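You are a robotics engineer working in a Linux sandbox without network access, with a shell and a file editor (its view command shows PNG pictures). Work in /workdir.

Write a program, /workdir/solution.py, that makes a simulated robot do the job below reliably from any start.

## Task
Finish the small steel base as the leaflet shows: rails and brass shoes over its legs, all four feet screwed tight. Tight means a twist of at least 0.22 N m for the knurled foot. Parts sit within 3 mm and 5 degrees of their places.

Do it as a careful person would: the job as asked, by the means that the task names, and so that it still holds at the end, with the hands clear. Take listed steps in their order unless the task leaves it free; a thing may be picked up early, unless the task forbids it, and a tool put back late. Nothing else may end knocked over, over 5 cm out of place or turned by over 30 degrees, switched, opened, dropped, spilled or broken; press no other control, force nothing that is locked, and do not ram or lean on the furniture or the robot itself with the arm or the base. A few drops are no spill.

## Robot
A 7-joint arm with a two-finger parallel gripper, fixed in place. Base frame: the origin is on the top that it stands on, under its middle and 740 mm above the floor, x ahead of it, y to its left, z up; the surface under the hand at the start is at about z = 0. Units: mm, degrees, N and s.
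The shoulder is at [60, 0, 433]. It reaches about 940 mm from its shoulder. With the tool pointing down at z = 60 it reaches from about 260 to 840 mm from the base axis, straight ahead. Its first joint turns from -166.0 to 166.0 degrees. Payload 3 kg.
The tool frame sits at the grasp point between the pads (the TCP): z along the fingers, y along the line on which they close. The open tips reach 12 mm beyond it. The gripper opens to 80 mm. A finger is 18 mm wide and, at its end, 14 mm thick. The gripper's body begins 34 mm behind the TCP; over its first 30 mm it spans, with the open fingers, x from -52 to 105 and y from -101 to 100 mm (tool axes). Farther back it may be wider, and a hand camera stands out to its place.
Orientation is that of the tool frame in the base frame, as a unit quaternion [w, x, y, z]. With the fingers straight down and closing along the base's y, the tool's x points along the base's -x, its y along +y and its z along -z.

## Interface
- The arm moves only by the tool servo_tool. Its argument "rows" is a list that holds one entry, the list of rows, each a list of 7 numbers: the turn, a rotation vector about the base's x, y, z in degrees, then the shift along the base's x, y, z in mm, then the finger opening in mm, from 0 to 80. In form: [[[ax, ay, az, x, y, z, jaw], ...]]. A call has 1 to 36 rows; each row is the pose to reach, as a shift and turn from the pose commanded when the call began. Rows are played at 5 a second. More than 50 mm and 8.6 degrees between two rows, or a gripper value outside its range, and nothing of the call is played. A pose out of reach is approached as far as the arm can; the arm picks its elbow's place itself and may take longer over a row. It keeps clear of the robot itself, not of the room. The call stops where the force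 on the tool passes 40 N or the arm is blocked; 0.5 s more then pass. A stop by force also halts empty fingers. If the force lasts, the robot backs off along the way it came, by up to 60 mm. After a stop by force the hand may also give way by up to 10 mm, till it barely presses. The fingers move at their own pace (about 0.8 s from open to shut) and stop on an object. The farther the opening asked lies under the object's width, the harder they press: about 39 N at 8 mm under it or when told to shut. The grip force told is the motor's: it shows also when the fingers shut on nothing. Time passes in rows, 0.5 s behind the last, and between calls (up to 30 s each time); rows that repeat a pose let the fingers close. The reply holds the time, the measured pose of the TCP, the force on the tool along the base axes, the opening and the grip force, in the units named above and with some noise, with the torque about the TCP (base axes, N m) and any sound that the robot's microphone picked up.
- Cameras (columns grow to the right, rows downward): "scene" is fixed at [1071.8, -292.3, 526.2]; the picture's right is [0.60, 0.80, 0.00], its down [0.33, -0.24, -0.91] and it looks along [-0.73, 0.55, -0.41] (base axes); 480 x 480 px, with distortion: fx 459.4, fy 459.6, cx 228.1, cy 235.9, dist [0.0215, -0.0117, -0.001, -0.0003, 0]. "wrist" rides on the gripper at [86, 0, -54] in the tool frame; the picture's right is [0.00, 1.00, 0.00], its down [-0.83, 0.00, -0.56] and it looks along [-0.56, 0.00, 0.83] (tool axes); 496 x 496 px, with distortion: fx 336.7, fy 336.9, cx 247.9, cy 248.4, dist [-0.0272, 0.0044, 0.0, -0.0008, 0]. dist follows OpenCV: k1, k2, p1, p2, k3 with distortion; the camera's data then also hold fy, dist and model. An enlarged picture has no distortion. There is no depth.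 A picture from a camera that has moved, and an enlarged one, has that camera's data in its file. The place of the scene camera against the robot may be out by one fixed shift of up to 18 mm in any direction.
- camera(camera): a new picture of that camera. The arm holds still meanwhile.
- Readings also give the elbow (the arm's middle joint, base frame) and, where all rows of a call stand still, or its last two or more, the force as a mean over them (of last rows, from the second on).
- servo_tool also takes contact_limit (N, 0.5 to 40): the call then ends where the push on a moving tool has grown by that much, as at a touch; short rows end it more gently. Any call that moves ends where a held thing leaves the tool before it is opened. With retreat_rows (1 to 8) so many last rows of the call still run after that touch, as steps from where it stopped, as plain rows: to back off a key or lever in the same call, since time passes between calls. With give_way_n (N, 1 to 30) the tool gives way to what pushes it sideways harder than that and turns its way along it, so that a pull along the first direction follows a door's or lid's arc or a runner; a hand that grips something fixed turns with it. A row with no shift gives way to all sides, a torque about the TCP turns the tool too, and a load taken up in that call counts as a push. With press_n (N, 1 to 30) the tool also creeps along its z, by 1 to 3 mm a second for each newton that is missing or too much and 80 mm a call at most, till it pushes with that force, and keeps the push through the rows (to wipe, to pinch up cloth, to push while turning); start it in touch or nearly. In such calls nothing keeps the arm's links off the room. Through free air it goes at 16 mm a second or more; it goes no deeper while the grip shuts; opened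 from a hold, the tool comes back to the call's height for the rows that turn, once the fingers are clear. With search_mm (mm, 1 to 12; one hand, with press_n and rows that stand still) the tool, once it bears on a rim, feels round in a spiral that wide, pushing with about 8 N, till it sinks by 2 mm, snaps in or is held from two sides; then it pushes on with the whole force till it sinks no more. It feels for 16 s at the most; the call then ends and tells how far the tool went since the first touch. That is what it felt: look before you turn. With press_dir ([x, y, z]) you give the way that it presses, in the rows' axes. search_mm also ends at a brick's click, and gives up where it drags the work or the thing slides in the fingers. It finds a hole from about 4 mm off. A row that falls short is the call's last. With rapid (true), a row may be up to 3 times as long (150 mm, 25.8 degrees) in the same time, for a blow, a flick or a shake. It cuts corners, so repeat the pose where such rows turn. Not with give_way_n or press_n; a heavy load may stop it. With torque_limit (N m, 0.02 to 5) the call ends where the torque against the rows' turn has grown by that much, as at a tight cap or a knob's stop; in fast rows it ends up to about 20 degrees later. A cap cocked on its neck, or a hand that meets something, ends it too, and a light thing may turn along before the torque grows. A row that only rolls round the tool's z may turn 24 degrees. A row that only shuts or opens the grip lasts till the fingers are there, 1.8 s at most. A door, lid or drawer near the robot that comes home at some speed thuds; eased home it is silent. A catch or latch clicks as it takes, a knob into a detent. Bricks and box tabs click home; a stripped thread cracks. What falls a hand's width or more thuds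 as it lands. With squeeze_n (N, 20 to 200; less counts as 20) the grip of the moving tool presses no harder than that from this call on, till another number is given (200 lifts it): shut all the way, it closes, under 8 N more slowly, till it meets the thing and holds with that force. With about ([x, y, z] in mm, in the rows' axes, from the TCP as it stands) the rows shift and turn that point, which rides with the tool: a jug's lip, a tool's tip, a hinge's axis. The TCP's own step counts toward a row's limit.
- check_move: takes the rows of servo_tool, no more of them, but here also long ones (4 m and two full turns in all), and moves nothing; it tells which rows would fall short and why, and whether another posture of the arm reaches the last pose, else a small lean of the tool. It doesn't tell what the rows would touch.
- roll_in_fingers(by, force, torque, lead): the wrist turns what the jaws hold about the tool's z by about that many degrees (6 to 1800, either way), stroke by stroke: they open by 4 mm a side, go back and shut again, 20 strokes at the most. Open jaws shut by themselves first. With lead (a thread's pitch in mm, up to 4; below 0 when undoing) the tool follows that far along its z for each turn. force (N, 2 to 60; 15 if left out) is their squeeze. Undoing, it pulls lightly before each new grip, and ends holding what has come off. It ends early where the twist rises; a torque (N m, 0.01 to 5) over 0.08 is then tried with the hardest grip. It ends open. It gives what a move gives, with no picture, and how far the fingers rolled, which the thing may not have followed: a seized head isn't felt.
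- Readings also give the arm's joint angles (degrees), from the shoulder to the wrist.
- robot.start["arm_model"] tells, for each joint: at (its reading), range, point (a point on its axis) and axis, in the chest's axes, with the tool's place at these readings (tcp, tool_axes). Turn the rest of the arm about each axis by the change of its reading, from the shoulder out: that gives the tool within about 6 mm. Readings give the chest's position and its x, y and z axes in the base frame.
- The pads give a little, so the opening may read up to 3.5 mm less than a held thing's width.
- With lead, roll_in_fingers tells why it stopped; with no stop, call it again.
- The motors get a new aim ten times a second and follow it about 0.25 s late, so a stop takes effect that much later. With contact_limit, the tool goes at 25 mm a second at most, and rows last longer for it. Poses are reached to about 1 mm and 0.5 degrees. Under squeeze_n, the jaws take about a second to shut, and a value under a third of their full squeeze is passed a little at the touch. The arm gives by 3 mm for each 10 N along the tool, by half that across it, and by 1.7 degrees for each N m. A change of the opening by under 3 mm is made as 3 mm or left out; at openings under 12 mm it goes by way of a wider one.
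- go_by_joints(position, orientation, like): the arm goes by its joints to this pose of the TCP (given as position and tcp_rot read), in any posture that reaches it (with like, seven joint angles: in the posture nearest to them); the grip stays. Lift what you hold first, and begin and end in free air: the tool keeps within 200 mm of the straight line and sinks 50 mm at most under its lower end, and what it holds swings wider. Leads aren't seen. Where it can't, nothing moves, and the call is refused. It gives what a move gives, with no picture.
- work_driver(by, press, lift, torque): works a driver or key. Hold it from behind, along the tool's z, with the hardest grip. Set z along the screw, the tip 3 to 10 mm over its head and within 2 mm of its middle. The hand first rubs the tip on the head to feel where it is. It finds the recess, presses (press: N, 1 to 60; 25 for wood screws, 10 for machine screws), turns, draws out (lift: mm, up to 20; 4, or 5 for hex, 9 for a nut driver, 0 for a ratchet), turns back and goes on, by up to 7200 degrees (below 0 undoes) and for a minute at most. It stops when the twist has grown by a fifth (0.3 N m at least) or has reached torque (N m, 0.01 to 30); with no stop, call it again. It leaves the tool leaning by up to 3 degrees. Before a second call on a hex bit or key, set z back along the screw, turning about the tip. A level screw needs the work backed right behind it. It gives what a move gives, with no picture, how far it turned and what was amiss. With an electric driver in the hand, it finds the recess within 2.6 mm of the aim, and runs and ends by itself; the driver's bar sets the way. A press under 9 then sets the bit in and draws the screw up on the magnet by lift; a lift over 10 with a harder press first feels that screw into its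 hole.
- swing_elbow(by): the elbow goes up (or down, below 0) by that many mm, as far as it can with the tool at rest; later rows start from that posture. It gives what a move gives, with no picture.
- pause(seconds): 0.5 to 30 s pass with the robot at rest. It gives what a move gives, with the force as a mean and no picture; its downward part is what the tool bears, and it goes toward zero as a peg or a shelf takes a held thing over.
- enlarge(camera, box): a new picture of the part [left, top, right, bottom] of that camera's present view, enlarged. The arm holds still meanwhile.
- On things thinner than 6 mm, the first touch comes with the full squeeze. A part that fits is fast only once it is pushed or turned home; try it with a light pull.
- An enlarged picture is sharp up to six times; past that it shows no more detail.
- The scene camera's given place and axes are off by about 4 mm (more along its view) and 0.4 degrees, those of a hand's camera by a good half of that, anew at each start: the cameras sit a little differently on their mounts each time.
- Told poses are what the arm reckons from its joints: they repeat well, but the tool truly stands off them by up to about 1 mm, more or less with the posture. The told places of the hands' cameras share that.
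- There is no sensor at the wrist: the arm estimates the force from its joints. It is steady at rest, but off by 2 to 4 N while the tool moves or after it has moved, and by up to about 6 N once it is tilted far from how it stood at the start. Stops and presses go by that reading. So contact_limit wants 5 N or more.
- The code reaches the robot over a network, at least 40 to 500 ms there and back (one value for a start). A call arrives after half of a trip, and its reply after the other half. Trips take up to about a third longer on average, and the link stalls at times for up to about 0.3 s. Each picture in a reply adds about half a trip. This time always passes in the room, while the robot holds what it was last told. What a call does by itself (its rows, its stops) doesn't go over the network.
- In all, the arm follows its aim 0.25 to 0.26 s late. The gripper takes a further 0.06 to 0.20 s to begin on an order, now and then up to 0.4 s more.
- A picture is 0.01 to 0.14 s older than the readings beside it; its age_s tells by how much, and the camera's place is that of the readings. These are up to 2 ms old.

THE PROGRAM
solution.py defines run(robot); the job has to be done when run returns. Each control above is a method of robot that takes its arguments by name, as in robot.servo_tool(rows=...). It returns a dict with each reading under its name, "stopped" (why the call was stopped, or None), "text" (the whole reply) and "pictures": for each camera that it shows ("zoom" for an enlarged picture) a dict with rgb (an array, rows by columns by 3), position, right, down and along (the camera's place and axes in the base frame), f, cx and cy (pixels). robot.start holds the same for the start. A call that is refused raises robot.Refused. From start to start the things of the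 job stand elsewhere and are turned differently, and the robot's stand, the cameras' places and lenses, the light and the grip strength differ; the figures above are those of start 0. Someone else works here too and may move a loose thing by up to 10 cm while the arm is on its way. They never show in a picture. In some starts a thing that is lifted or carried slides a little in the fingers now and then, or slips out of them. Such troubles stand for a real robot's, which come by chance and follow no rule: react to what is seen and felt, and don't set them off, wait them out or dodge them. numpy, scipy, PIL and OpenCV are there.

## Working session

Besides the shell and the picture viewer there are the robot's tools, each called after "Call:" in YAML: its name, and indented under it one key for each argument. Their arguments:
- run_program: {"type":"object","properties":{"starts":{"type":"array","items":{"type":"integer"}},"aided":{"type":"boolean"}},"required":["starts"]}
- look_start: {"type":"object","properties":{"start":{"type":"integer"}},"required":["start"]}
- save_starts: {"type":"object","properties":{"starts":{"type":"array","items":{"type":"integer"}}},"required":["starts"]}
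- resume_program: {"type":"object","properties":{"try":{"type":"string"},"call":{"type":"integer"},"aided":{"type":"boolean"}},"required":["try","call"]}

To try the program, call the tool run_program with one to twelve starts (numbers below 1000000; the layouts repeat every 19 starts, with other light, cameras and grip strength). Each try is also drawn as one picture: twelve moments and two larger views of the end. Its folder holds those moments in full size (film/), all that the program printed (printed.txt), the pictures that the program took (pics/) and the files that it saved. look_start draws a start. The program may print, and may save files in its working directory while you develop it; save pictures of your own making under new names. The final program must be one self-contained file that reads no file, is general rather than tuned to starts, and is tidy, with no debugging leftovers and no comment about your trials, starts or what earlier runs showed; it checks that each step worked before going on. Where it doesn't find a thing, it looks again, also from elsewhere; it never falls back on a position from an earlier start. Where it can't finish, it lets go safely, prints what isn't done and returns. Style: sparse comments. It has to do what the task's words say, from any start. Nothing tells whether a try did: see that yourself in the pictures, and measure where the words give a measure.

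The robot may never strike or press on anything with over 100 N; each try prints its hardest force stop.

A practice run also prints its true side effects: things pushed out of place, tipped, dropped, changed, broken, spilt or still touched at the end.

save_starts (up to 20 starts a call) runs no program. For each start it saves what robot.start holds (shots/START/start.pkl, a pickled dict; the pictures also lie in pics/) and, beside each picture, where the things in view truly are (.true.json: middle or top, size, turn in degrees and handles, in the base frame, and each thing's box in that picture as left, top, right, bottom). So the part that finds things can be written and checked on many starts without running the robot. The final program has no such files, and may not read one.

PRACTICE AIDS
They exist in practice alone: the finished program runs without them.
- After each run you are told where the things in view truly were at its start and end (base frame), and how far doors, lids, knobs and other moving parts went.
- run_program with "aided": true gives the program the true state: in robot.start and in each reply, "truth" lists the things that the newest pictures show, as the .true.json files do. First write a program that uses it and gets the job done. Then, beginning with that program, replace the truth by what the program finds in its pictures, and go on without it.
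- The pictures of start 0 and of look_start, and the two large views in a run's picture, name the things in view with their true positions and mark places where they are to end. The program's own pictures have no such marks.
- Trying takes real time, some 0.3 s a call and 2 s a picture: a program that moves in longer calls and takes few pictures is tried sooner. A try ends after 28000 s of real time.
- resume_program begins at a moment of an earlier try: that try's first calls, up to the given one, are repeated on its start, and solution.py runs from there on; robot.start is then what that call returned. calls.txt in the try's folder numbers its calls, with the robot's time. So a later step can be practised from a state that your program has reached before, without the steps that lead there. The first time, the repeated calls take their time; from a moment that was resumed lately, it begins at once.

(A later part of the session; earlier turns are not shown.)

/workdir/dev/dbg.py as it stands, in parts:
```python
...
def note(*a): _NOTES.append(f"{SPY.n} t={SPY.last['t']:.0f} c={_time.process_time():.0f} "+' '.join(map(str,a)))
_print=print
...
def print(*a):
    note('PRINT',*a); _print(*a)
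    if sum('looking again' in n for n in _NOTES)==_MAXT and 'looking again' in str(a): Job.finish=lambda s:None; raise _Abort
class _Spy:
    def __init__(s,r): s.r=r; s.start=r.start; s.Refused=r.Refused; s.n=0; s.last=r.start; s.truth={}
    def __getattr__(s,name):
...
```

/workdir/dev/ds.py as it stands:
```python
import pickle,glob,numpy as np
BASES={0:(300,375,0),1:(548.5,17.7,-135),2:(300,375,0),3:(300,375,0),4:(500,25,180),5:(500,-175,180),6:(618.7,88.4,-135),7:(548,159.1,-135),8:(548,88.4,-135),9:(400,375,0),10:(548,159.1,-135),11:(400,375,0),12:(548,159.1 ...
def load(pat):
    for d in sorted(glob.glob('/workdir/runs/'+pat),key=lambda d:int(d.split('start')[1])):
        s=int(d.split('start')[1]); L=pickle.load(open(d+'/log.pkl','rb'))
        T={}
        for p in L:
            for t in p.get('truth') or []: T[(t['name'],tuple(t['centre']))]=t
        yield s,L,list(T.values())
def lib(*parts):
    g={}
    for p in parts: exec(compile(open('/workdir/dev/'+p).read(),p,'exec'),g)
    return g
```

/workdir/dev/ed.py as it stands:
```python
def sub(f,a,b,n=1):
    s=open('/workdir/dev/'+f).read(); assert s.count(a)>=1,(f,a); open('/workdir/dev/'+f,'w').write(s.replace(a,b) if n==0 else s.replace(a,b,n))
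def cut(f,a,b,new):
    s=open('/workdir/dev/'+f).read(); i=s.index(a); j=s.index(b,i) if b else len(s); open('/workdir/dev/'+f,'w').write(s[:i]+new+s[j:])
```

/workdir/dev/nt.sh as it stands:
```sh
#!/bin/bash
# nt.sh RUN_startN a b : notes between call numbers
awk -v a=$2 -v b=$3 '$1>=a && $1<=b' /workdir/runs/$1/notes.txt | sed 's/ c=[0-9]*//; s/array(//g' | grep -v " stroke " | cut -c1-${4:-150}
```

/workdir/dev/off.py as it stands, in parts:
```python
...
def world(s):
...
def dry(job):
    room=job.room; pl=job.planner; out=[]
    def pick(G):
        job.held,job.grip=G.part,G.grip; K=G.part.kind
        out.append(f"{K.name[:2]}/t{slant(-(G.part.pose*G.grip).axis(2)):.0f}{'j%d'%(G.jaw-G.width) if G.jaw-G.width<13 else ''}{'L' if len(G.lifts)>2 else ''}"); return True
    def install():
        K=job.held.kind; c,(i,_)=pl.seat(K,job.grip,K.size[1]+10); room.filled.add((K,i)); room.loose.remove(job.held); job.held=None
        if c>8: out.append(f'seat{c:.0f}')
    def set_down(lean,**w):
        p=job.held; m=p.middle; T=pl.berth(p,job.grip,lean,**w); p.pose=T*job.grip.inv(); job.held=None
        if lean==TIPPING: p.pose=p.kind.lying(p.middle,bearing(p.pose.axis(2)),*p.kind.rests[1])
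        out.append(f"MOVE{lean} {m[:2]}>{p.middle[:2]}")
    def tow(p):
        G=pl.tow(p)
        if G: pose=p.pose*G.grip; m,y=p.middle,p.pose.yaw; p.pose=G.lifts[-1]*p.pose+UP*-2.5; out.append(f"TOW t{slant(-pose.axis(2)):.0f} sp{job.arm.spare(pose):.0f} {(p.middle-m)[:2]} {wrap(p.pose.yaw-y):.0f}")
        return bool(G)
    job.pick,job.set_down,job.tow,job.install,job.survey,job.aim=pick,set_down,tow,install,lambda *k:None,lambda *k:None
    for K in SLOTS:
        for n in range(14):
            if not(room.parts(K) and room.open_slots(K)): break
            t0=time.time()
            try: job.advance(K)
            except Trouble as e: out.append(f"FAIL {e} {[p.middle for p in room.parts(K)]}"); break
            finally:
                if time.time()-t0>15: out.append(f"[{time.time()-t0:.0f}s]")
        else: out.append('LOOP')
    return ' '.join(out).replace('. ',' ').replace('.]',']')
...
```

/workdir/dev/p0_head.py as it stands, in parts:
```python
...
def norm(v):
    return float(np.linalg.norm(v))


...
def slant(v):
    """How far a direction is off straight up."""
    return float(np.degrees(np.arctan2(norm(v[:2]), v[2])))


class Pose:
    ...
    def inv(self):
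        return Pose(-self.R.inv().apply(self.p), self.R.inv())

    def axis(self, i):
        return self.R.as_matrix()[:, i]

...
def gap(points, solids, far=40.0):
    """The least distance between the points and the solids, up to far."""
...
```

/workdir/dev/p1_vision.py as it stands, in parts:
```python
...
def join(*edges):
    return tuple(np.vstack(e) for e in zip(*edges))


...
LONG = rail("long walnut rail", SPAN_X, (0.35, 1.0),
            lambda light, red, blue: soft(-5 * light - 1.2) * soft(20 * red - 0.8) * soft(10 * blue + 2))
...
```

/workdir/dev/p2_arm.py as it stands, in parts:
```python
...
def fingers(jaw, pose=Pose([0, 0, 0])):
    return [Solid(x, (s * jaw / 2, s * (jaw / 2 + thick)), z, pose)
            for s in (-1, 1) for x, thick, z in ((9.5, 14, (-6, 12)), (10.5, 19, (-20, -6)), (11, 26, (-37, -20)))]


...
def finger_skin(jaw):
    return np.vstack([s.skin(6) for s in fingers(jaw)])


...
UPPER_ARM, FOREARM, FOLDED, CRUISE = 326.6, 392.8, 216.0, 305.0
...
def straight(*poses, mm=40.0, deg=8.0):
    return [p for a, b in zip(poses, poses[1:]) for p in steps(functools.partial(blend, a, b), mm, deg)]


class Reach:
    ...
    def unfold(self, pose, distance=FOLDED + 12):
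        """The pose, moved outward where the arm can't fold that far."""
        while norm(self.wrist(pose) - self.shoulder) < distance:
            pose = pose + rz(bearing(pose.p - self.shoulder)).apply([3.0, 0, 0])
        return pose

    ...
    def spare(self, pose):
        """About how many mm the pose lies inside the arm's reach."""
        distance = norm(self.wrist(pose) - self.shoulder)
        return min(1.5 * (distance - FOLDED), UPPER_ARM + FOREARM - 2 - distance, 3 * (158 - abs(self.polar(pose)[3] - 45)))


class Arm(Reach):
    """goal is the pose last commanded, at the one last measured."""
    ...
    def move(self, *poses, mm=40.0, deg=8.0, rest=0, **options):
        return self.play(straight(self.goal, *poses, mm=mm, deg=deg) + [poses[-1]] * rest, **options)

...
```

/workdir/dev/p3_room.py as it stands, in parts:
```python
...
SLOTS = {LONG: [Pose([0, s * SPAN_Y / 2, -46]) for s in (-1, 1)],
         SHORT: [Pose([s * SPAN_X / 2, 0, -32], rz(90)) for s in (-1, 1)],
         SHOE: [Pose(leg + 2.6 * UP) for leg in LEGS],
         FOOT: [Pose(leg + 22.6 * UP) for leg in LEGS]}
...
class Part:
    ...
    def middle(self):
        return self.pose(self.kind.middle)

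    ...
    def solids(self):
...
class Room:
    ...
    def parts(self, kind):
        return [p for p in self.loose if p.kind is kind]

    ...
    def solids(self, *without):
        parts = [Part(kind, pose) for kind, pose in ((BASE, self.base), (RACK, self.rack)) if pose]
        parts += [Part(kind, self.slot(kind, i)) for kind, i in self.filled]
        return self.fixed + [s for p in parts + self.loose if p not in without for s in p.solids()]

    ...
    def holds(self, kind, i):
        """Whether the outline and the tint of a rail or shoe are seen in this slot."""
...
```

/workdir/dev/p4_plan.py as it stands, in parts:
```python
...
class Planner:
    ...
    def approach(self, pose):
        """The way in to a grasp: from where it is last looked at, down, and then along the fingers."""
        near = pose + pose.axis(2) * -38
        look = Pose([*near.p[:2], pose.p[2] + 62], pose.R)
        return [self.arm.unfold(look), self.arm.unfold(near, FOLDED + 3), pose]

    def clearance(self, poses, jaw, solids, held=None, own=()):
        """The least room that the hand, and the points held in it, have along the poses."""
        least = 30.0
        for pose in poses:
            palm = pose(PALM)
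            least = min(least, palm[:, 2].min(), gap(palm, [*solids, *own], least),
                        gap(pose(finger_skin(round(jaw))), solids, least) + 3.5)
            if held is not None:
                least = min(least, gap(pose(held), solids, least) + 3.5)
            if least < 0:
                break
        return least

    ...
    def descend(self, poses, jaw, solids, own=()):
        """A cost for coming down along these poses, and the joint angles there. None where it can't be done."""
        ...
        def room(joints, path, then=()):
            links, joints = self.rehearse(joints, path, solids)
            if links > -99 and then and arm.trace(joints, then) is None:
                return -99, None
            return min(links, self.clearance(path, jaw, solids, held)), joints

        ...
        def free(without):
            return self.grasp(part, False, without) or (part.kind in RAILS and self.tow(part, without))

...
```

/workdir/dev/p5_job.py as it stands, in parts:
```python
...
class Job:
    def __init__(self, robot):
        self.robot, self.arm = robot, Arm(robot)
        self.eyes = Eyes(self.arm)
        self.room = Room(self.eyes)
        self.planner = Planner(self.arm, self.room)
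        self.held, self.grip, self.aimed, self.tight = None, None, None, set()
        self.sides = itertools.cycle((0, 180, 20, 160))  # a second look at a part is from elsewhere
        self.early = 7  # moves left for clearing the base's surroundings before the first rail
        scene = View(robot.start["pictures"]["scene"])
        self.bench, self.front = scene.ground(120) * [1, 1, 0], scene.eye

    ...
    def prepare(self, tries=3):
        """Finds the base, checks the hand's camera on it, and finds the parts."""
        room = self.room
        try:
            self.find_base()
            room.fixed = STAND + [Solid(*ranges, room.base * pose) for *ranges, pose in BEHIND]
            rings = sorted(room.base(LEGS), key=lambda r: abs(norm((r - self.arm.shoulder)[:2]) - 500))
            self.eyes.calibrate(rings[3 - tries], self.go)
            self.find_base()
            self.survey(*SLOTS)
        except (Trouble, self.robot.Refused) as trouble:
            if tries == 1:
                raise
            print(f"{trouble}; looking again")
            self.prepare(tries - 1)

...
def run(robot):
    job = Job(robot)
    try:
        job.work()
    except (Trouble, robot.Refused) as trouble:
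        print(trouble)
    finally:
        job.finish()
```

```bash
cd /workdir/dev; grep -n "approach(\|way\[" p4_plan.py p5_job.py | cut -c1-170; (python3 off.py 0 1 2 3 4 5 6 7 8 9 > o1.txt & python3 off.py 10 11 12 13 14 15 16 17 18 > o2.txt; wait); cat o1.txt o2.txt > off_before.txt; cut -c1-330 off_before.txt
```

```text
p4_plan.py:43:    def approach(self, pose):
p4_plan.py:230:            found, grip = self.descend(self.approach(pose), width + play, solids, own), part.pose.inv() * pose
p4_plan.py:289:                   for found in [self.descend(self.approach(pose), PINCH + 12, solids)] if found]
p4_plan.py:307:                        or self.clearance(path + self.approach(path[-1]), PINCH + 12, solids) < 6
p4_plan.py:308:                        or self.rehearse(joints, path + self.approach(path[-1])[::-1], solids)[0] < 6):
p5_job.py:156:        way = planner.approach(planned)
p5_job.py:158:        self.go(way[0], jaw=grasp.jaw, then=onward)
p5_job.py:175:        way = planner.approach(pose)
p5_job.py:176:        if planner.clearance(way[1:], grasp.jaw, room.solids(part)) < 3.8:
p5_job.py:179:        if arm.feel(*way[1:], limit=7) and norm(arm.at.p - pose.p) > 2.5 and arm.feel(pose, limit=6):
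p5_job.py:182:                arm.move(way[1], way[0], mm=15)
p5_job.py:188:            arm.move(way[1], way[0], mm=15)
p5_job.py:209:            arm.move(*self.planner.approach(arm.goal)[1::-1], mm=15)
0 br/t0 MOVE0 [246 240]>[596  90] fo/t0 MOVE0 [325 226]>[550  26] lo/t10L lo/t0L MOVE0 [ 90 334]>[-35 359] [19s] lo/t10 sh/t10 sh/t10 br/t0 br/t0 br/t0 br/t7 fo/t0 fo/t0 fo/t7 fo/t0
1 lo/t10 lo/t10 sh/t10 sh/t40L MOVE0 [ 442 -171]>[ 517 -271] sh/t10 br/t0 br/t0 br/t0 br/t7 fo/t0 fo/t0 fo/t24 fo/t7
2 br/t0 MOVE0 [308 220]>[383  95] lo/t10L lo/t0L MOVE0 [ 84 333]>[  9 358] [20s] lo/t10 sh/t10 sh/t10 MOVE0 [502 473]>[527 498] sh/t20 seat12 br/t0 br/t7 br/t15 br/t0j9 fo/t0 fo/t0 fo/t0 fo/t24
3 fo/t42 MOVE0 [179 225]>[404  25] [27s] lo/t10L [44s] lo/t10L [40s] sh/t10 sh/t10 br/t0 br/t0 br/t0 br/t7 fo/t0 fo/t0 fo/t0 fo/t0
4 br/t7 MOVE0 [567 165]>[667 340] br/t0 MOVE0 [508 173]>[508 348] lo/t10 lo/t10 sh/t10 MOVE0 [ 242 -107]>[ 317 -207] sh/t10 sh/t20 MOVE0 [312 -43]>[ 362 -168] sh/t0 br/t0 br/t0 br/t0 br/t0 fo/t0 fo/t0 fo/t0 fo/t0
5 br/t0 MOVE0 [507 -32]>[582 143] fo/t15 MOVE0 [612 -38]>[712 137] lo/t10 lo/t10 sh/t10 sh/t0 br/t0 br/t0 br/t24 br/t0 fo/t0 fo/t0 fo/t0 fo/t24
6 fo/t0 MOVE0 [557 221]>[332 246] lo/t10 TOW t18 sp33 [-145   39] 0 lo/t10 sh/t10 TOW t0 sp237 [ -28 -106] 0 sh/t10 br/t0 br/t0 br/t0 br/t7 fo/t0 fo/t0 fo/t7 fo/t33
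10 fo/t0 MOVE0 [418 232]>[268 282] lo/t10 lo/t10 MOVE0 [739 430]>[614 455] lo/t10 sh/t10 br/t0 br/t0 br/t0 br/t24 fo/t0 fo/t0 fo/t7 fo/t7
11 br/t0 MOVE0 [433 234]>[383  84] lo/t30L lo/t10L MOVE0 [182 271]>[ 57 346] lo/t10 sh/t10 sh/t0 br/t0 br/t0 br/t0 br/t15 fo/t0 fo/t0 fo/t0 fo/t0
12 br/t0 MOVE0 [486 302]>[411 427] lo/t10 TOW t10 sp22 [-110   10] 25 lo/t10 sh/t10 sh/t10 MOVE0 [456 -43]>[ 556 -118] sh/t10 br/t0 br/t0 br/t0 br/t0 fo/t0 fo/t0 fo/t33 fo/t7Traceback (most recent call last):
  File "/workdir/dev/off.py", line 48, in <module>
    for s in map(int,sys.argv[1:]): print(s,dry(world(s)),flush=True)
                                            ~~~^^^^^^^^^^
  File "/workdir/dev/off.py", line 41, in dry
    try: job.advance(K)
         ~~~~~~~~~~~^^^
  File "p5_job.py", line 425, in advance
    return self.examine(fallen)
           ~~~~~~~~~~~~^^^^^^^^
  File "p5_job.py", line 130, in examine
    self.go(pose, jaw=80)
    ~~~~~~~^^^^^^^^^^^^^^
  File "p5_job.py", line 28, in go
    arm.play(path, jaw)
    ~~~~~~~~^^^^^^^^^^^
  File "p2_arm.py", line 191, in play
    stopped = self.read(self.robot.servo_tool(rows=self.rows(path[1:]), **options))
                        ^^^^^^^^^^^^^^^^^^^^^
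AttributeError: 'R' object has no attribute 'servo_tool'
Traceback (most recent call last):
  File "/workdir/dev/off.py", line 48, in <module>
    for s in map(int,sys.argv[1:]): print(s,dry(world(s)),flush=True)
                                            ~~~^^^^^^^^^^
  File "/workdir/dev/off.py", line 41, in dry
    try: job.advance(K)
         ~~~~~~~~~~~^^^
  File "p5_job.py", line 425, in advance
    return self.examine(fallen)
           ~~~~~~~~~~~~^^^^^^^^
  File "p5_job.py", line 130, in examine
    self.go(pose, jaw=80)
    ~~~~~~~^^^^^^^^^^^^^^
  File "p5_job.py", line 28, in go
    arm.play(path, jaw)
    ~~~~~~~~^^^^^^^^^^^
  File "p2_arm.py", line 191, in play
    stopped = self.read(self.robot.servo_tool(rows=self.rows(path[1:]), **options))
                        ^^^^^^^^^^^^^^^^^^^^^
AttributeError: 'R' object has no attribute 'servo_tool'
```

```bash
cd /workdir/dev; python3 - <<'P'
from ed import *
sub('off.py',"    for K in SLOTS:\n        for n in range(14):","    job.examine=lambda p:setattr(p,'examined',True)\n    for K in SLOTS:\n        for n in range(18):")
cut('p4_plan.py',"    def approach(self, pose):","    def clearance",'''    def approach(self, pose):
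        """The way in to a grasp: from where it is last looked at, down, and then along the fingers."""
        far, near = (pose + pose.axis(2) * -back for back in (38, 23))
        look = Pose([*far.p[:2], pose.p[2] + 62], pose.R)
        folded = [self.arm.unfold(near, FOLDED)] * (self.arm.spare(far) < 4.5)
        return [self.arm.unfold(look), self.arm.unfold(far, FOLDED + 3), *folded, pose]

''')
sub('p4_plan.py',"""            found, grip = self.descend(self.approach(pose), width + play, solids, own), part.pose.inv() * pose
""","""            way, grip = self.approach(pose), part.pose.inv() * pose
            if min(gap(p(finger_skin(width + play)), own) for p in straight(*way[1:], mm=12)) < 1.5:
                return None
            found = self.descend(way, width + play, solids, own)
""")
sub('p5_job.py',"arm.move(way[1], way[0], mm=15)","arm.move(*way[-2::-1], mm=15)",0)
sub('p5_job.py',"self.planner.approach(arm.goal)[1::-1]","self.planner.approach(arm.goal)[-2::-1]")
P
cat > offall.sh <<'P'
#!/bin/bash
cd /workdir/dev; export OMP_NUM_THREADS=1 OPENBLAS_NUM_THREADS=1; (python3 off.py 0 1 2 3 4 5 6 7 8 > o1.txt & python3 off.py 9 10 11 12 13 14 15 16 17 18 > o2.txt; wait); cat o1.txt o2.txt | cut -c1-330
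P
chmod +x offall.sh; time ./offall.sh
```

```text
Traceback (most recent call last):
  File "/workdir/dev/off.py", line 49, in <module>
    for s in map(int,sys.argv[1:]): print(s,dry(world(s)),flush=True)
                                            ~~~^^^^^^^^^^
  File "/workdir/dev/off.py", line 42, in dry
    try: job.advance(K)
         ~~~~~~~~~~~^^^
  File "p5_job.py", line 426, in advance
    shut_in = self.early and not self.room.filled and next(filter(self.planner.shut_in, self.room.loose), None)
                                                      ~~~~^^^^^^^^^^^^^^^^^^^^^^^^^^^^^^^^^^^^^^^^^^^^^^^^^^^^^
  File "p4_plan.py", line 331, in shut_in
    then = now and Planner(self.arm, later).grasp(part, False, self.room.loose, lambda grip: slant(-grip.axis(2)) < 35)
                   ~~~~~~~~~~~~~~~~~~~~~~~~~~~~~~^^^^^^^^^^^^^^^^^^^^^^^^^^^^^^^^^^^^^^^^^^^^^^^^^^^^^^^^^^^^^^^^^^^^^^
  File "p4_plan.py", line 244, in grasp
    return cheapest(options, judge, 6)
  File "p4_plan.py", line 13, in cheapest
    verdict = judge(*option)
  File "p4_plan.py", line 231, in judge
    way, grip = self.approach(pose), part.pose.inv() * pose
                ~~~~~~~~~~~~~^^^^^^
  File "p4_plan.py", line 47, in approach
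    folded = [self.arm.unfold(near, FOLDED)] * (self.arm.spare(far) < 4.5)
             ~~~~~~~~~~~~~~~~~~~~~~~~~~~~~~~~^~~~~~~~~~~~~~~~~~~~~~~~~~~~~
TypeError: can't multiply sequence by non-int of type 'numpy.bool'
Traceback (most recent call last):
  File "/workdir/dev/off.py", line 49, in <module>
    for s in map(int,sys.argv[1:]): print(s,dry(world(s)),flush=True)
                                            ~~~^^^^^^^^^^
  File "/workdir/dev/off.py", line 42, in dry
    try: job.advance(K)
         ~~~~~~~~~~~^^^
  File "p5_job.py", line 430, in advance
    grasps = [g for g in map(self.planner.grasp, self.room.parts(kind)) if g]
                         ~~~^^^^^^^^^^^^^^^^^^^^^^^^^^^^^^^^^^^^^^^^^^^
  File "p4_plan.py", line 244, in grasp
    return cheapest(options, judge, 6)
  File "p4_plan.py", line 13, in cheapest
    verdict = judge(*option)
  File "p4_plan.py", line 231, in judge
    way, grip = self.approach(pose), part.pose.inv() * pose
                ~~~~~~~~~~~~~^^^^^^
  File "p4_plan.py", line 47, in approach
    folded = [self.arm.unfold(near, FOLDED)] * (self.arm.spare(far) < 4.5)
             ~~~~~~~~~~~~~~~~~~~~~~~~~~~~~~~~^~~~~~~~~~~~~~~~~~~~~~~~~~~~~
TypeError: can't multiply sequence by non-int of type 'numpy.bool'

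real	0m4.527s
user	0m6.761s
sys	0m0.192s
```

```bash
cd /workdir/dev; python3 - <<'P'
from ed import *
sub('p4_plan.py',"""        folded = [self.arm.unfold(near, FOLDED)] * (self.arm.spare(far) < 4.5)
        return [self.arm.unfold(look), self.arm.unfold(far, FOLDED + 3), *folded, pose]
""","""        return [self.arm.unfold(look), self.arm.unfold(far, FOLDED + 3), self.arm.unfold(near, FOLDED + 1), pose]
""")
P
time ./offall.sh
```

```text
0 br/t0 MOVE0 [246 240]>[596  90] fo/t0 MOVE0 [325 226]>[550  26] lo/t10L lo/t0L MOVE0 [ 90 334]>[-35 359] [20s] lo/t10 sh/t10 sh/t10 br/t0 br/t0 br/t0 br/t7 fo/t0 fo/t0 fo/t7 fo/t0
1 lo/t10 lo/t10 sh/t10 sh/t40L MOVE0 [ 442 -171]>[ 517 -271] sh/t10 br/t0 br/t0 br/t0 br/t7 fo/t0 fo/t0 fo/t24 fo/t15
2 br/t0 MOVE0 [308 220]>[383  95] lo/t10L lo/t0L MOVE0 [ 84 333]>[  9 358] [18s] lo/t10 sh/t10 sh/t10 MOVE0 [502 473]>[527 498] sh/t20 seat12 br/t0 br/t7 br/t15 br/t0j9 fo/t0 fo/t0 fo/t0 fo/t24
3 fo/t42 MOVE0 [179 225]>[404  25] [28s] lo/t40L [44s] lo/t10L [41s] sh/t10 sh/t10 br/t0 br/t0 br/t0 br/t7 fo/t0 fo/t0 fo/t0 fo/t0
4 br/t7 MOVE0 [567 165]>[667 340] br/t0 MOVE0 [508 173]>[508 348] lo/t10 lo/t10 sh/t10 MOVE0 [ 242 -107]>[ 317 -207] sh/t10 sh/t20 MOVE0 [312 -43]>[ 362 -168] sh/t0 br/t0 br/t0 br/t0 br/t0 fo/t0 fo/t0 fo/t0 fo/t0
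5 br/t0 MOVE0 [507 -32]>[582 143] fo/t15 MOVE0 [612 -38]>[712 137] lo/t10 lo/t10 sh/t10 sh/t0 br/t0 br/t0 br/t24 br/t0 fo/t0 fo/t0 fo/t0 fo/t24
6 fo/t0 MOVE0 [557 221]>[332 246] lo/t10 TOW t18 sp33 [-145   39] 0 lo/t10 sh/t10 TOW t0 sp237 [ -28 -106] 0 sh/t10 br/t0 br/t0 br/t0 br/t7 fo/t0 fo/t0 fo/t7 fo/t33
7 br/t0 MOVE0 [490 298]>[490 473] br/t7 MOVE0 [443 250]>[293 300] fo/t15 MOVE108 [351  76]>[ 451 -249] lo/t10 TOW t36 sp21 [-146  -34] -12 lo/t10 sh/t10 sh/t10 MOVE0 [468 -58]>[ 568 -108] sh/t10 br/t0 br/t0 br/t0 br/t15 fo/t0 fo/t0 fo/t15 fo/t49
8 br/t0 MOVE0 [500 249]>[400 349] br/t0 MOVE0 [459 212]>[309 312] br/t24 MOVE0 [553 286]>[428 436] fo/t0 MOVE0 [414 168]>[489 518] lo/t10 lo/t10 sh/t10 TOW t18 sp279 [  51 -141] 0 sh/t10 br/t0 br/t0 br/t0 br/t15 fo/t0 fo/t0 fo/t0 fo/t7
9 br/t0 MOVE0 [392 226]>[392  76] br/t0 MOVE0 [315 217]>[565  42] lo/t40L lo/t10 MOVE0 [195 350]>[170 350] lo/t30 sh/t10 sh/t10 MOVE0 [622 445]>[622 420] sh/t0 br/t0 br/t0 br/t0 br/t0 fo/t0 fo/t0 fo/t0 fo/t0
10 fo/t0 MOVE0 [418 232]>[268 282] lo/t10 lo/t10 MOVE0 [739 430]>[614 455] lo/t10 sh/t10 br/t0 br/t0 br/t0 br/t24 fo/t0 fo/t0 fo/t7 fo/t7
11 br/t0 MOVE0 [433 234]>[383  84] lo/t30L lo/t10L MOVE0 [182 271]>[ 57 346] lo/t10 sh/t10 sh/t0 br/t0 br/t0 br/t0 br/t15 fo/t0 fo/t0 fo/t0 fo/t0
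12 br/t0 MOVE0 [486 302]>[411 427] lo/t10 TOW t10 sp22 [-110   10] 25 lo/t10 sh/t10 sh/t10 MOVE0 [456 -43]>[ 556 -118] sh/t10 br/t0 br/t0 br/t0 br/t0 fo/t0 fo/t0 fo/t33 fo/t7
13 fo/t24L MOVE96 [293 -61]>[468 164] [17s] lo/t30 TOW t18 sp33 [-105   34] -12 lo/t10 sh/t10 sh/t10 MOVE0 [ 290 -262]>[ 265 -287] sh/t0 br/t0 br/t0 br/t7 br/t7 MOVE0 [472 -15]>[572  10] br/t7 fo/t0 fo/t0 fo/t33 fo/t49
14 fo/t0 MOVE0 [352 196]>[252 346] lo/t10 TOW t18 sp38 [-143   46] 12 lo/t10 sh/t10 sh/t40L MOVE0 [429 -23]>[579 -98] sh/t10 br/t0 br/t7 br/t33L MOVE0 [165 119]>[340 369] br/t0 br/t7 MOVE0 [471 310]>[421 285] br/t24 fo/t0 fo/t0 fo/t0 fo/t7
15 br/t0 MOVE0 [453 200]>[428 125] lo/t10L MOVE0 [ 32 290]>[  7 340] [16s] lo/t30 lo/t10 MOVE0 [212 350]>[162 350] lo/t30 sh/t10 sh/t10 br/t0 br/t0 br/t0 br/t7 fo/t0 fo/t0 fo/t0 fo/t0
16 br/t0 MOVE0 [ 460 -343]>[ 560 -218] lo/t10 lo/t10 MOVE0 [ 638 -582]>[ 663 -407] lo/t10 sh/t0 sh/t10 br/t0 br/t0 br/t0 br/t33 fo/t0 fo/t7 fo/t24 fo/t15 MOVE96 [ 302 -104]>[ 377 -104] [21s] fo/t49
17 br/t0 MOVE0 [512 186]>[462 361] lo/t10 TOW t18 sp27 [-147   31] 0 lo/t10 sh/t10 TOW t10 sp271 [  31 -147] 0 sh/t10 br/t0 br/t0 br/t0 br/t0 fo/t0 fo/t0 fo/t24 fo/t0 MOVE96 [321  96]>[321 221] fo/t42
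18 br/t7 MOVE0 [507 333]>[457 383] lo/t10 TOW t36 sp17 [-90 -63] 0 lo/t10 sh/t10 TOW t24 sp255 [  59 -138] 0 sh/t10 br/t0 br/t0 br/t33 br/t7 MOVE0 [421 264]>[471 339] br/t24 fo/t0 fo/t0 fo/t0 fo/t42
real	6m38.860s
user	11m24.268s
sys	0m0.394s
```

```bash
cd /workdir/dev; ./nt.sh 026_start123 55 110 150 | grep -v spot; ./nt.sh 026_start117 50 150 150 | grep -E "PICK|shut|grip|SET"; cat > r7.py <<'P'
from off import *
job=world(3); room=job.room; pl=job.planner
room.loose=[p for p in room.loose if norm(p.middle[:2]-[179,225])>5]
np.set_printoptions(precision=1)
for part in room.parts(LONG):
    own=part.solids(); solids=room.solids(part); print(part.middle)
    for cost,pose,width,fits in sorted(pl.holds(part),key=lambda h:h[0])[:60]:
        if not fits: continue
        way=pl.approach(pose); f=pl.descend(way,58,solids,own)
        if f: print(round(cost,1),round(slant(-pose.axis(2))),pose.p,round(f[0]),[w.p-pose.p for w in way[:3]],round(min(gap(p(finger_skin(58)), own) for p in straight(*way[1:], mm=12)),1))
P
python3 r7.py
```

```text
59 t=92 locate brass shoe 0.82 [-0.8 -0.3 -0.2]
61 t=101 shut 30.0
63 t=104 grip 0.97 [ 0.63 -0.73 -0.83] 0.4
63 t=104 SET DOWN 0 [392.  42.  26.]
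72 t=123 PICK brass shoe [394. 226.  17.] 0 grip [ 0.  0. -8.] tilt 0 jaw 44 lifts 2
77 t=136 locate brass shoe 0.98 [-1.1  0.   0.2]
79 t=144 shut 30.0
81 t=147 grip 0.98 [-0.18 -0.59 -0.38] 0.5
81 t=147 SET DOWN 0 [569.   1.  26.]
82 t=153 STOPPED stopped in row 22: the held thing left the tool; the commanded pose is now the measured one
82 t=153 SOUND [('heard', 'thud')]
82 t=153 PRINT the arm was stopped: stopped in row 22: the held thing left the tool; looking again
96 t=170 identify brass shoe [0.83 0.3  0.22 0.22 0.47] [491.   9.  18.] 0
104 t=193 SLOT 0 0 [[-0.3, -0.8,  0.7]), [-0.2,  0.2,  0.7])]
104 t=193 PICK long walnut rail [ 82. 334.   6.] 0 grip [-57.   0.   3.] tilt 40 jaw 58 lifts 3
109 t=200 locate long walnut rail 0.66 [-0.7 -1.7  0.2]
54 t=60 PICK foot [178. 226.  27.] 3 grip [ 4. -1. -0.] tilt 42 jaw 50 lifts 2
61 t=98 shut 33.8
63 t=100 grip 0.98 [-0.02  1.49 -1.11] 1.1
63 t=100 SET DOWN 0 [407.  -0.  33.]
86 t=178 PICK long walnut rail [ -2. 329.   6.] 0 grip [75.  0.  1.] tilt 10 jaw 58 lifts 3
93 t=195 shut 43.5
95 t=198 grip 0.95 [-0.59  0.15 -1.49] 0.5
99 t=212 grip 0.93 [-0.15  0.23  0.23] 0.4
112 t=266 PICK long walnut rail [100. 329.   6.] 0 grip [45.  0.  1.] tilt 10 jaw 58 lifts 3
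119 t=284 shut 43.5
121 t=288 grip 0.99 [-0.7   0.95  0.71] 1.2
125 t=303 grip 0.96 [-0.22  0.13  0.42] 0.9
138 t=327 PICK short maple rail [616. 367.   6.] 0 grip [-12.   0.   1.] tilt 10 jaw 58 lifts 2
145 t=343 shut 43.4
147 t=346 grip 0.9 [0.61 0.67 0.3 ] 0.7
150 t=353 grip 0.81 [-0.18 -0.17  0.01] 0.9
[101. 327.   7.]
0.0 10 [104.  383.9  15.3] 0 [array([-0.3, -6.6, 62. ]), array([-0.3, -6.6, 37.4]), array([-0.2, -4. , 22.7])] 7.0
0.8 10 [103.7 377.9  15.3] 0 [array([-0.3, -6.6, 62. ]), array([-0.3, -6.6, 37.4]), array([-0.2, -4. , 22.7])] 7.0
1.5 10 [104.3 389.9  15.3] 0 [array([-0.3, -6.6, 62. ]), array([-0.3, -6.6, 37.4]), array([-0.2, -4. , 22.7])] 7.0
1.5 10 [103.4 371.9  15.3] 5 [array([-0.3, -6.6, 62. ]), array([-0.3, -6.6, 37.4]), array([-0.2, -4. , 22.7])] 7.0
3.3 0 [104.  383.9  13.8] 0 [array([ 0.,  0., 62.]), array([ 0.,  0., 38.]), array([ 0.,  0., 23.])] 7.0
3.8 10 [104.6 395.9  15.3] 0 [array([-0.3, -6.6, 62. ]), array([-0.3, -6.6, 37.4]), array([-0.2, -4. , 22.7])] 7.0
4.1 0 [103.7 377.9  13.8] 0 [array([ 0.,  0., 62.]), array([ 0.,  0., 38.]), array([ 0.,  0., 23.])] 7.0
4.8 0 [104.3 389.9  13.8] 0 [array([ 0.,  0., 62.]), array([ 0.,  0., 38.]), array([ 0.,  0., 23.])] 7.0
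4.8 0 [103.4 371.9  13.8] 0 [array([ 0.,  0., 62.]), array([ 0.,  0., 38.]), array([ 0.,  0., 23.])] 7.0
6.0 10 [104.9 401.9  15.3] 0 [array([-0.3, -6.6, 62. ]), array([-0.3, -6.6, 37.4]), array([-0.2, -4. , 22.7])] 7.0
7.1 0 [104.6 395.9  13.8] 0 [array([ 0.,  0., 62.]), array([ 0.,  0., 38.]), array([ 0.,  0., 23.])] 7.0
[ -2. 328.   7.]
3.3 0 [  4.  384.7  13.8] 0 [array([ 0.,  0., 62.]), array([ 0.,  0., 38.]), array([ 0.,  0., 23.])] 7.0
4.1 0 [  3.3 378.7  13.8] 0 [array([ 0.,  0., 62.]), array([ 0.,  0., 38.]), array([ 0.,  0., 23.])] 7.0
4.8 0 [  4.6 390.7  13.8] 0 [array([ 0.,  0., 62.]), array([ 0.,  0., 38.]), array([ 0.,  0., 23.])] 7.0
4.8 0 [  2.7 372.8  13.8] 0 [array([ 0.,  0., 62.]), array([ 0.,  0., 38.]), array([ 0.,  0., 23.])] 7.0
6.0 10 [  5.8 402.6  15.3] 3 [array([-0.7, -6.6, 62. ]), array([-0.7, -6.6, 37.4]), array([-0.4, -4. , 22.7])] 7.0
7.1 0 [  5.2 396.6  13.8] 0 [array([ 0.,  0., 62.]), array([ 0.,  0., 38.]), array([ 0.,  0., 23.])] 7.0
```

```bash
cd /workdir/dev; cat > tq.py <<'P'
# measured twist at the end of each screwing bout
import sys,glob,re,numpy as np
for d in sorted(glob.glob(f'/workdir/runs/{sys.argv[1]}_start*')):
    out=[];free=[];tw=[];n=0
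    for l in open(d+'/notes.txt'):
        if ' stroke ' in l:
            free.append(float(l.split('stroke ')[1].split()[0])); tw+=[float(x) for x in re.findall(r'-?\d+\.\d*',l.split('[')[1].split(']')[0])]; n+=1
        elif re.search(r'c=\d+ foot \d',l) and tw:
            h=re.findall(r'-?\d+\.\d*',l.split('[')[1])[2]
            out.append(f"{n}s last9 {np.mean(tw[-9:])-np.mean(free):.2f} h{h}"); free=[];tw=[];n=0
    print(d[-3:],' | '.join(out))
P
python3 tq.py 026; cat tw.py | head -30
```

```text
112 16s last9 0.25 h0.94 | 16s last9 0.23 h0.13 | 15s last9 0.29 h0.46 | 16s last9 0.28 h-0.65
113 14s last9 0.35 h0.94 | 13s last9 0.34 h1.89 | 14s last9 0.35 h-0.42 | 13s last9 0.31 h-0.33
114 14s last9 0.34 h0.25 | 14s last9 0.37 h0.28 | 14s last9 0.37 h0.42 | 14s last9 0.39 h0.42
115 12s last9 0.29 h-0.02 | 15s last9 0.33 h0.73 | 15s last9 0.31 h0.35 | 15s last9 0.31 h0.65
116 16s last9 0.28 h0.23 | 14s last9 0.33 h0.73 | 14s last9 0.30 h0.44 | 14s last9 0.36 h0.39
117 15s last9 0.34 h0.05 | 14s last9 0.34 h0.81 | 15s last9 0.38 h-0.27 | 14s last9 0.33 h0.56
118 14s last9 0.32 h0.96 | 15s last9 0.33 h1.71 | 13s last9 0.33 h0.28 | 15s last9 0.38 h0.42
119 14s last9 0.29 h1.03 | 14s last9 0.34 h0.61 | 14s last9 0.23 h0.86 | 14s last9 0.36 h0.37
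120 16s last9 0.31 h0.3 | 15s last9 0.23 h0.03 | 15s last9 0.15 h0.52 | 16s last9 0.22 h0.95
121 13s last9 0.34 h0.2 | 14s last9 0.42 h1.2 | 14s last9 0.40 h0.71 | 15s last9 0.34 h-0.88
122 13s last9 0.37 h0.1 | 14s last9 0.40 h0.22 | 15s last9 0.39 h0.9
123 14s last9 0.36 h-0.07 | 14s last9 0.40 h0.31 | 14s last9 0.43 h0.21 | 13s last9 0.33 h-0.16
# true turn of each foot between its drop-in and the end (deg beyond 1440)
import pickle,glob,sys,re,numpy as np
for d in sorted(glob.glob(f'/workdir/runs/{sys.argv[1]}*'),key=lambda d:int(d.split('start')[1])):
    L=pickle.load(open(d+'/log.pkl','rb')); feet=[]; by=0
    for p in L:
        for t in p['truth'] or []:
            if 'base' in t['name']: by=t['yaw']
        for t in p['truth'] or []:
            if 'foot' in t['name'] and 140<t['centre'][2]<154 and t['tilt']<8:
                f=next((f for f in feet if np.hypot(*(np.array(t['centre'][:2])-f[-1][0]))<45),None)
                if f is None: feet.append(f:=[])
                f.append((np.array(t['centre'][:2]),t['centre'][2],t['yaw']-by,p['n']))
    out=[]
    for f in feet:
        hi=[x for x in f if x[1]>=150]; lo=[x for x in f if x[1]<148]
        if hi and lo: out.append(f"{(hi[-1][2]-lo[-1][2])%360:.0f}(z{hi[-1][1]:.0f})")
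    ff=[float(x) for x in re.findall(r'finger_force: ([\d.]+)',open(d+'/spy.txt').read())]
    print(d[-7:],'grip',max(ff),*out)
```

```bash
cd /workdir/dev; grep -oE "finger_force: [0-9.]+" ../runs/026_start120/spy.txt | sort -k2 -n | tail -1;  grep -oE "finger_force: [0-9.]+" ../runs/026_start112/spy.txt | sort -k2 -n | tail -1; grep -E " stroke | foot [0-9] " ../runs/026_start120/notes.txt | sed 's/ c=[0-9]*//' | cut -c1-110 | tail -52; python3 tw.py 021; python3 tw.py 022; python3 tq.py 021; python3 tq.py 022
```

```text
finger_force: 21.0
finger_force: 22.9
497 t=914 foot 1 [0.16 0.49 6.02]
506 t=929 stroke -0.17 [-0.23 -0.14 -0.23 -0.18 -0.11] 34.4 [-1.12  1.05 -0.35]
513 t=940 stroke -0.2 [-0.13 -0.13 -0.09 -0.27 -0.25] 34.4 [-0.82  0.85 -0.65]
520 t=952 stroke -0.21 [-0.31 -0.08 -0.18 -0.23 -0.22] 34.6 [-0.42  0.75 -0.25]
527 t=962 stroke -0.13 [-0.07 -0.11 -0.14 -0.2  -0.15] 34.4 [-0.42  0.75 -0.05]
534 t=972 stroke -0.23 [-0.12 -0.2  -0.31 -0.14 -0.21] 34.4 [-0.22  0.45  0.25]
541 t=981 stroke -0.17 [-0.23 -0.08 -0.36 -0.09 -0.11] 34.6 [-0.12  0.45  0.25]
548 t=992 stroke -0.2 [-0.08 -0.16 -0.19 -0.17 -0.24] 34.6 [-0.12  0.05 -0.35]
555 t=1002 stroke -0.14 [-0.21 -0.1  -0.05 -0.12 -0.16] 34.6 [ 0.18 -0.05 -0.25]
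562 t=1012 stroke -0.09 [-0.25 -0.14 -0.19 -0.3  -0.21] 34.6 [-0.02 -0.15  0.05]
569 t=1021 stroke -0.31 [-0.24 -0.17 -0.1  -0.08  0.08] 34.4 [-0.02  0.05 -0.05]
573 t=1027 stroke -0.28 [0.01 0.12] 34.4 [-0.02 -0.35 -0.07]
579 t=1035 stroke -0.07 [-0.13 -0.06  0.07  0.09] 34.6 [ 0.08 -0.25  0.24]
583 t=1041 stroke -0.41 [0.04 0.  ] 34.6 [0.38 0.45 0.13]
587 t=1046 stroke -0.16 [-0.05  0.1 ] 34.4 [-0.12 -0.45  0.23]
591 t=1052 stroke -0.17 [0.07 0.06] 34.6 [0.28 0.25 0.43]
597 t=1059 foot 1 [ 0.38 -0.58  0.03]
622 t=1104 foot 3 [-0.13 -0.16  6.04]
631 t=1118 stroke -0.06 [-0.19 -0.24 -0.19 -0.13 -0.21] 34.4 [-0.11  0.37  0.65]
638 t=1127 stroke -0.19 [-0.22 -0.21  0.03 -0.2  -0.18] 34.4 [-0.61  0.57  0.35]
645 t=1137 stroke -0.1 [-0.11 -0.23 -0.09 -0.1  -0.12] 34.4 [-0.41  0.37 -0.05]
652 t=1146 stroke -0.15 [ 0.01 -0.24 -0.2  -0.15 -0.46] 34.4 [-0.21  0.47  0.55]
659 t=1155 stroke -0.22 [-0.23 -0.19 -0.19 -0.13 -0.2 ] 34.4 [-0.81  0.37  0.05]
666 t=1165 stroke -0.36 [-0.21  0.02 -0.26 -0.39 -0.26] 34.4 [-0.51  0.37 -0.05]
673 t=1175 stroke -0.23 [-0.2  -0.18 -0.16 -0.13 -0.24] 34.6 [-0.71  0.57  0.05]
680 t=1184 stroke -0.2 [-0.28 -0.35 -0.19 -0.2  -0.37] 34.6 [-0.31  0.37  0.35]
687 t=1193 stroke -0.25 [-0.25 -0.21 -0.21 -0.07 -0.31] 34.6 [-0.21  0.37 -0.15]
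694 t=1203 stroke -0.31 [-0.26 -0.29 -0.16 -0.09 -0.02] 34.6 [-0.31  0.17  0.35]
698 t=1209 stroke -0.32 [0.01 0.13] 34.6 [-0.01  0.07  0.74]
702 t=1215 stroke -0.22 [-0.01  0.  ] 34.6 [-0.11  0.07  0.64]
709 t=1223 stroke -0.31 [-0.15 -0.1  -0.01 -0.12  0.11] 34.6 [ 0.19 -0.03  0.55]
713 t=1229 stroke -0.19 [-0.09  0.04] 34.6 [-0.11  0.37  0.44]
720 t=1238 stroke -0.13 [-0.13 -0.16 -0.14 -0.07 -0.02] 34.6 [ 0.19 -0.23  0.65]
728 t=1249 foot 3 [-0.09 -0.42  0.52]
757 t=1300 foot 0 [-0.2  -0.75  6.65]
766 t=1314 stroke -0.35 [-0.12 -0.33 -0.27 -0.27 -0.25] 34.4 [-0.6   1.34 -0.4 ]
773 t=1323 stroke -0.19 [-0.16 -0.34 -0.13 -0.36 -0.21] 34.4 [-0.3   1.04 -0.  ]
780 t=1332 stroke -0.36 [-0.23 -0.33 -0.25 -0.15 -0.36] 34.4 [-0.9   1.34 -0.  ]
787 t=1342 stroke -0.3 [-0.13 -0.26 -0.12 -0.14 -0.23] 34.4 [-1.    1.44  0.3 ]
794 t=1352 stroke -0.33 [-0.38 -0.09 -0.2  -0.23 -0.08] 34.4 [-0.7   0.84 -0.2 ]
801 t=1361 stroke -0.54 [-0.18 -0.27 -0.35 -0.34 -0.2 ] 34.6 [-0.9   1.04  0.2 ]
808 t=1370 stroke -0.31 [-0.09 -0.27 -0.17 -0.28 -0.34] 34.6 [-0.7   0.94  0.3 ]
815 t=1380 stroke -0.24 [-0.29 -0.4  -0.18 -0.39 -0.3 ] 34.6 [-0.5   0.94  0.1 ]
822 t=1389 stroke -0.32 [-0.24 -0.29 -0.18 -0.14 -0.36] 34.6 [-0.9   0.94  0.2 ]
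829 t=1399 stroke -0.21 [-0.37 -0.4  -0.21 -0.17 -0.08] 34.4 [-0.6   1.04 -0.  ]
833 t=1406 stroke -0.42 [0.06 0.04] 34.4 [-0.3   0.24  0.09]
837 t=1411 stroke -0.17 [-0.11 -0.03] 34.4 [-0.4   0.54 -0.01]
841 t=1416 stroke -0.35 [-0.01  0.05] 34.6 [-0.5   0.04  0.29]
845 t=1422 stroke -0.23 [-0.18 -0.13] 34.6 [-0.5   0.24  0.39]
849 t=1427 stroke -0.31 [ 0.04 -0.32] 34.4 [-0.6  -0.06  0.29]
854 t=1434 stroke -0.22 [ 0.02 -0.24  0.01] 34.6 [-0.4   0.54  0.59]
860 t=1441 foot 0 [-0.12 -0.05  0.95]
start38 grip 26.8 138(z151) 137(z151) 123(z151) 130(z151)
start39 grip 0.2
start41 grip 30.8 123(z151) 138(z151) 151(z151) 134(z151)
start42 grip 20.8 115(z151) 119(z151) 112(z151) 143(z151)
start44 grip 33.5 132(z151) 137(z151) 134(z151) 137(z151)
start45 grip 41.7 138(z151) 138(z151)
start46 grip 42.7
start47 grip 22.8 135(z151) 124(z151) 124(z151)
start51 grip 37.7 121(z151) 114(z151) 118(z151)
start52 grip 24.9 117(z151) 127(z151) 127(z151)
start54 grip 26.5
start56 grip 26.8 133(z151) 167(z151) 133(z151) 145(z151)
start58 grip 40.7 126(z151) 129(z151) 123(z151) 140(z151)
start60 grip 27.0 122(z151) 134(z151) 138(z151) 141(z151)
start63 grip 33.7
start64 grip 35.6 119(z151) 122(z151) 125(z151)
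start65 grip 21.9 108(z151) 113(z151) 116(z151) 124(z151)
start67 grip 20.8 118(z151)
start69 grip 41.2 126(z151) 122(z151) 154(z151) 132(z151)
start70 grip 42.6 129(z151) 127(z151) 129(z151) 140(z151)
start71 grip 35.6 132(z151) 129(z151) 131(z151) 133(z151)
start73 grip 35.6 119(z151) 119(z151) 115(z151) 160(z151)
start74 grip 36.7 124(z151) 124(z151) 125(z151) 132(z151)
start75 grip 28.7 126(z151) 128(z151) 123(z151) 157(z151)
t38 13s last9 0.39 h0.38 | 12s last9 0.32 h-0.22 | 4s last9 0.40 h-0.43 | 12s last9 0.43 h-0.18 | 13s last9 0.29 h1.65
t39 
t41 12s last9 0.39 h-0.3 | 13s last9 0.42 h0.4 | 13s last9 0.45 h-0. | 12s last9 0.45 h0.45
t42 13s last9 0.31 h1.38 | 13s last9 0.30 h0.34 | 13s last9 0.37 h0.17 | 13s last9 0.30 h-0.04
t44 13s last9 0.36 h0.7 | 13s last9 0.46 h-0.5 | 13s last9 0.37 h-0.86 | 13s last9 0.40 h0.13
t45 13s last9 0.48 h0.05 | 13s last9 0.40 h0.46
t46 
t47 13s last9 0.34 h0.16 | 13s last9 0.45 h0.81 | 13s last9 0.36 h0.56
t51 13s last9 0.27 h0.34 | 13s last9 0.24 h0.69 | 13s last9 0.26 h-0.61
t52 12s last9 0.36 h1.25 | 13s last9 0.37 h0.75 | 13s last9 0.33 h0.77 | 15s last9 0.30 h1.78
t54 
t56 13s last9 0.35 h1.17 | 13s last9 0.33 h-0.25 | 13s last9 0.39 h0.01 | 13s last9 0.45 h0.42
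t58 15s last9 0.29 h0.37 | 15s last9 0.29 h0.32 | 14s last9 0.35 h0.27 | 16s last9 0.23 h-0.89
t60 6s last9 0.02 h1.74 | 6s last9 0.34 h0.77 | 14s last9 0.38 h0.34 | 14s last9 0.42 h0.64 | 14s last9 0.42 h0.35
t63 
t64 13s last9 0.31 h0.73 | 14s last9 0.33 h0.35 | 14s last9 0.39 h-0.28
t65 15s last9 0.29 h0.33 | 15s last9 0.31 h1. | 14s last9 0.35 h0.87 | 14s last9 0.31 h1.
t67 16s last9 0.29 h1.46 | 15s last9 0.27 h0.11 | 16s last9 0.26 h0.14 | 15s last9 0.30 h0.13
t69 15s last9 0.29 h1.96 | 14s last9 0.31 h1.03 | 14s last9 0.35 h-0.13 | 15s last9 0.31 h0.84
t70 14s last9 0.32 h0.68 | 14s last9 0.36 h1.05 | 15s last9 0.40 h0.36 | 15s last9 0.38 h0.13
t71 14s last9 0.37 h1.76 | 13s last9 0.33 h0.25 | 14s last9 0.40 h0.02 | 15s last9 0.39 h0.46
t73 14s last9 0.32 h0.71 | 15s last9 0.30 h0.48 | 14s last9 0.33 h0.13 | 15s last9 0.34 h0.88
t74 15s last9 0.38 h0.52 | 15s last9 0.33 h1.52 | 14s last9 0.35 h1.05 | 15s last9 0.38 h-0.38
t75 14s last9 0.40 h1.59 | 14s last9 0.36 h0.55 | 14s last9 0.36 h0.11 | 14s last9 0.38 h0.38
```

```bash
cd /workdir/dev; python3 - <<'P'
from ed import *
sub('p5_job.py',"""        self.robot, self.arm = robot, Arm(robot)
""","""        self.arm = Arm(robot)
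        self.setbacks = Trouble, robot.Refused, ValueError, cv2.error  # the last two: a view with nothing in it to fit
""")
sub('p5_job.py',"except (Trouble, self.robot.Refused) as trouble:","except self.setbacks as trouble:",0)
sub('p5_job.py',"except (Trouble, robot.Refused) as trouble:","except job.setbacks as trouble:")
sub('dbg.py',"    note('PRINT',*a); _print(*a)\n","""    note('PRINT',*a); _print(*a)
    import sys,traceback
    if isinstance(sys.exc_info()[1],(ValueError,cv2.error)): note('PRINT EXC',traceback.format_exc()); _print(traceback.format_exc())
""")
P
grep -n "self.robot" p5_job.py; cat > clean.sh <<'P'
#!/bin/bash
cd /workdir/dev; cat p0_head.py p1_vision.py p2_arm.py p3_room.py p4_plan.py p5_job.py | grep -v '# DBG' > ../solution.py; python3 -m py_compile ../solution.py; grep -n "note(" ../solution.py; python3 -m pyflakes ../solution.py 2>/dev/null; wc -l ../solution.py
P
chmod +x clean.sh; ./clean.sh; awk '{ if (length($0)>130) c++ } END {print c" lines >130"}' ../solution.py; ./full.sh; mkdir -p bak27; cp p?_*.py bak27/
```

```text
1909 ../solution.py
10 lines >130
```

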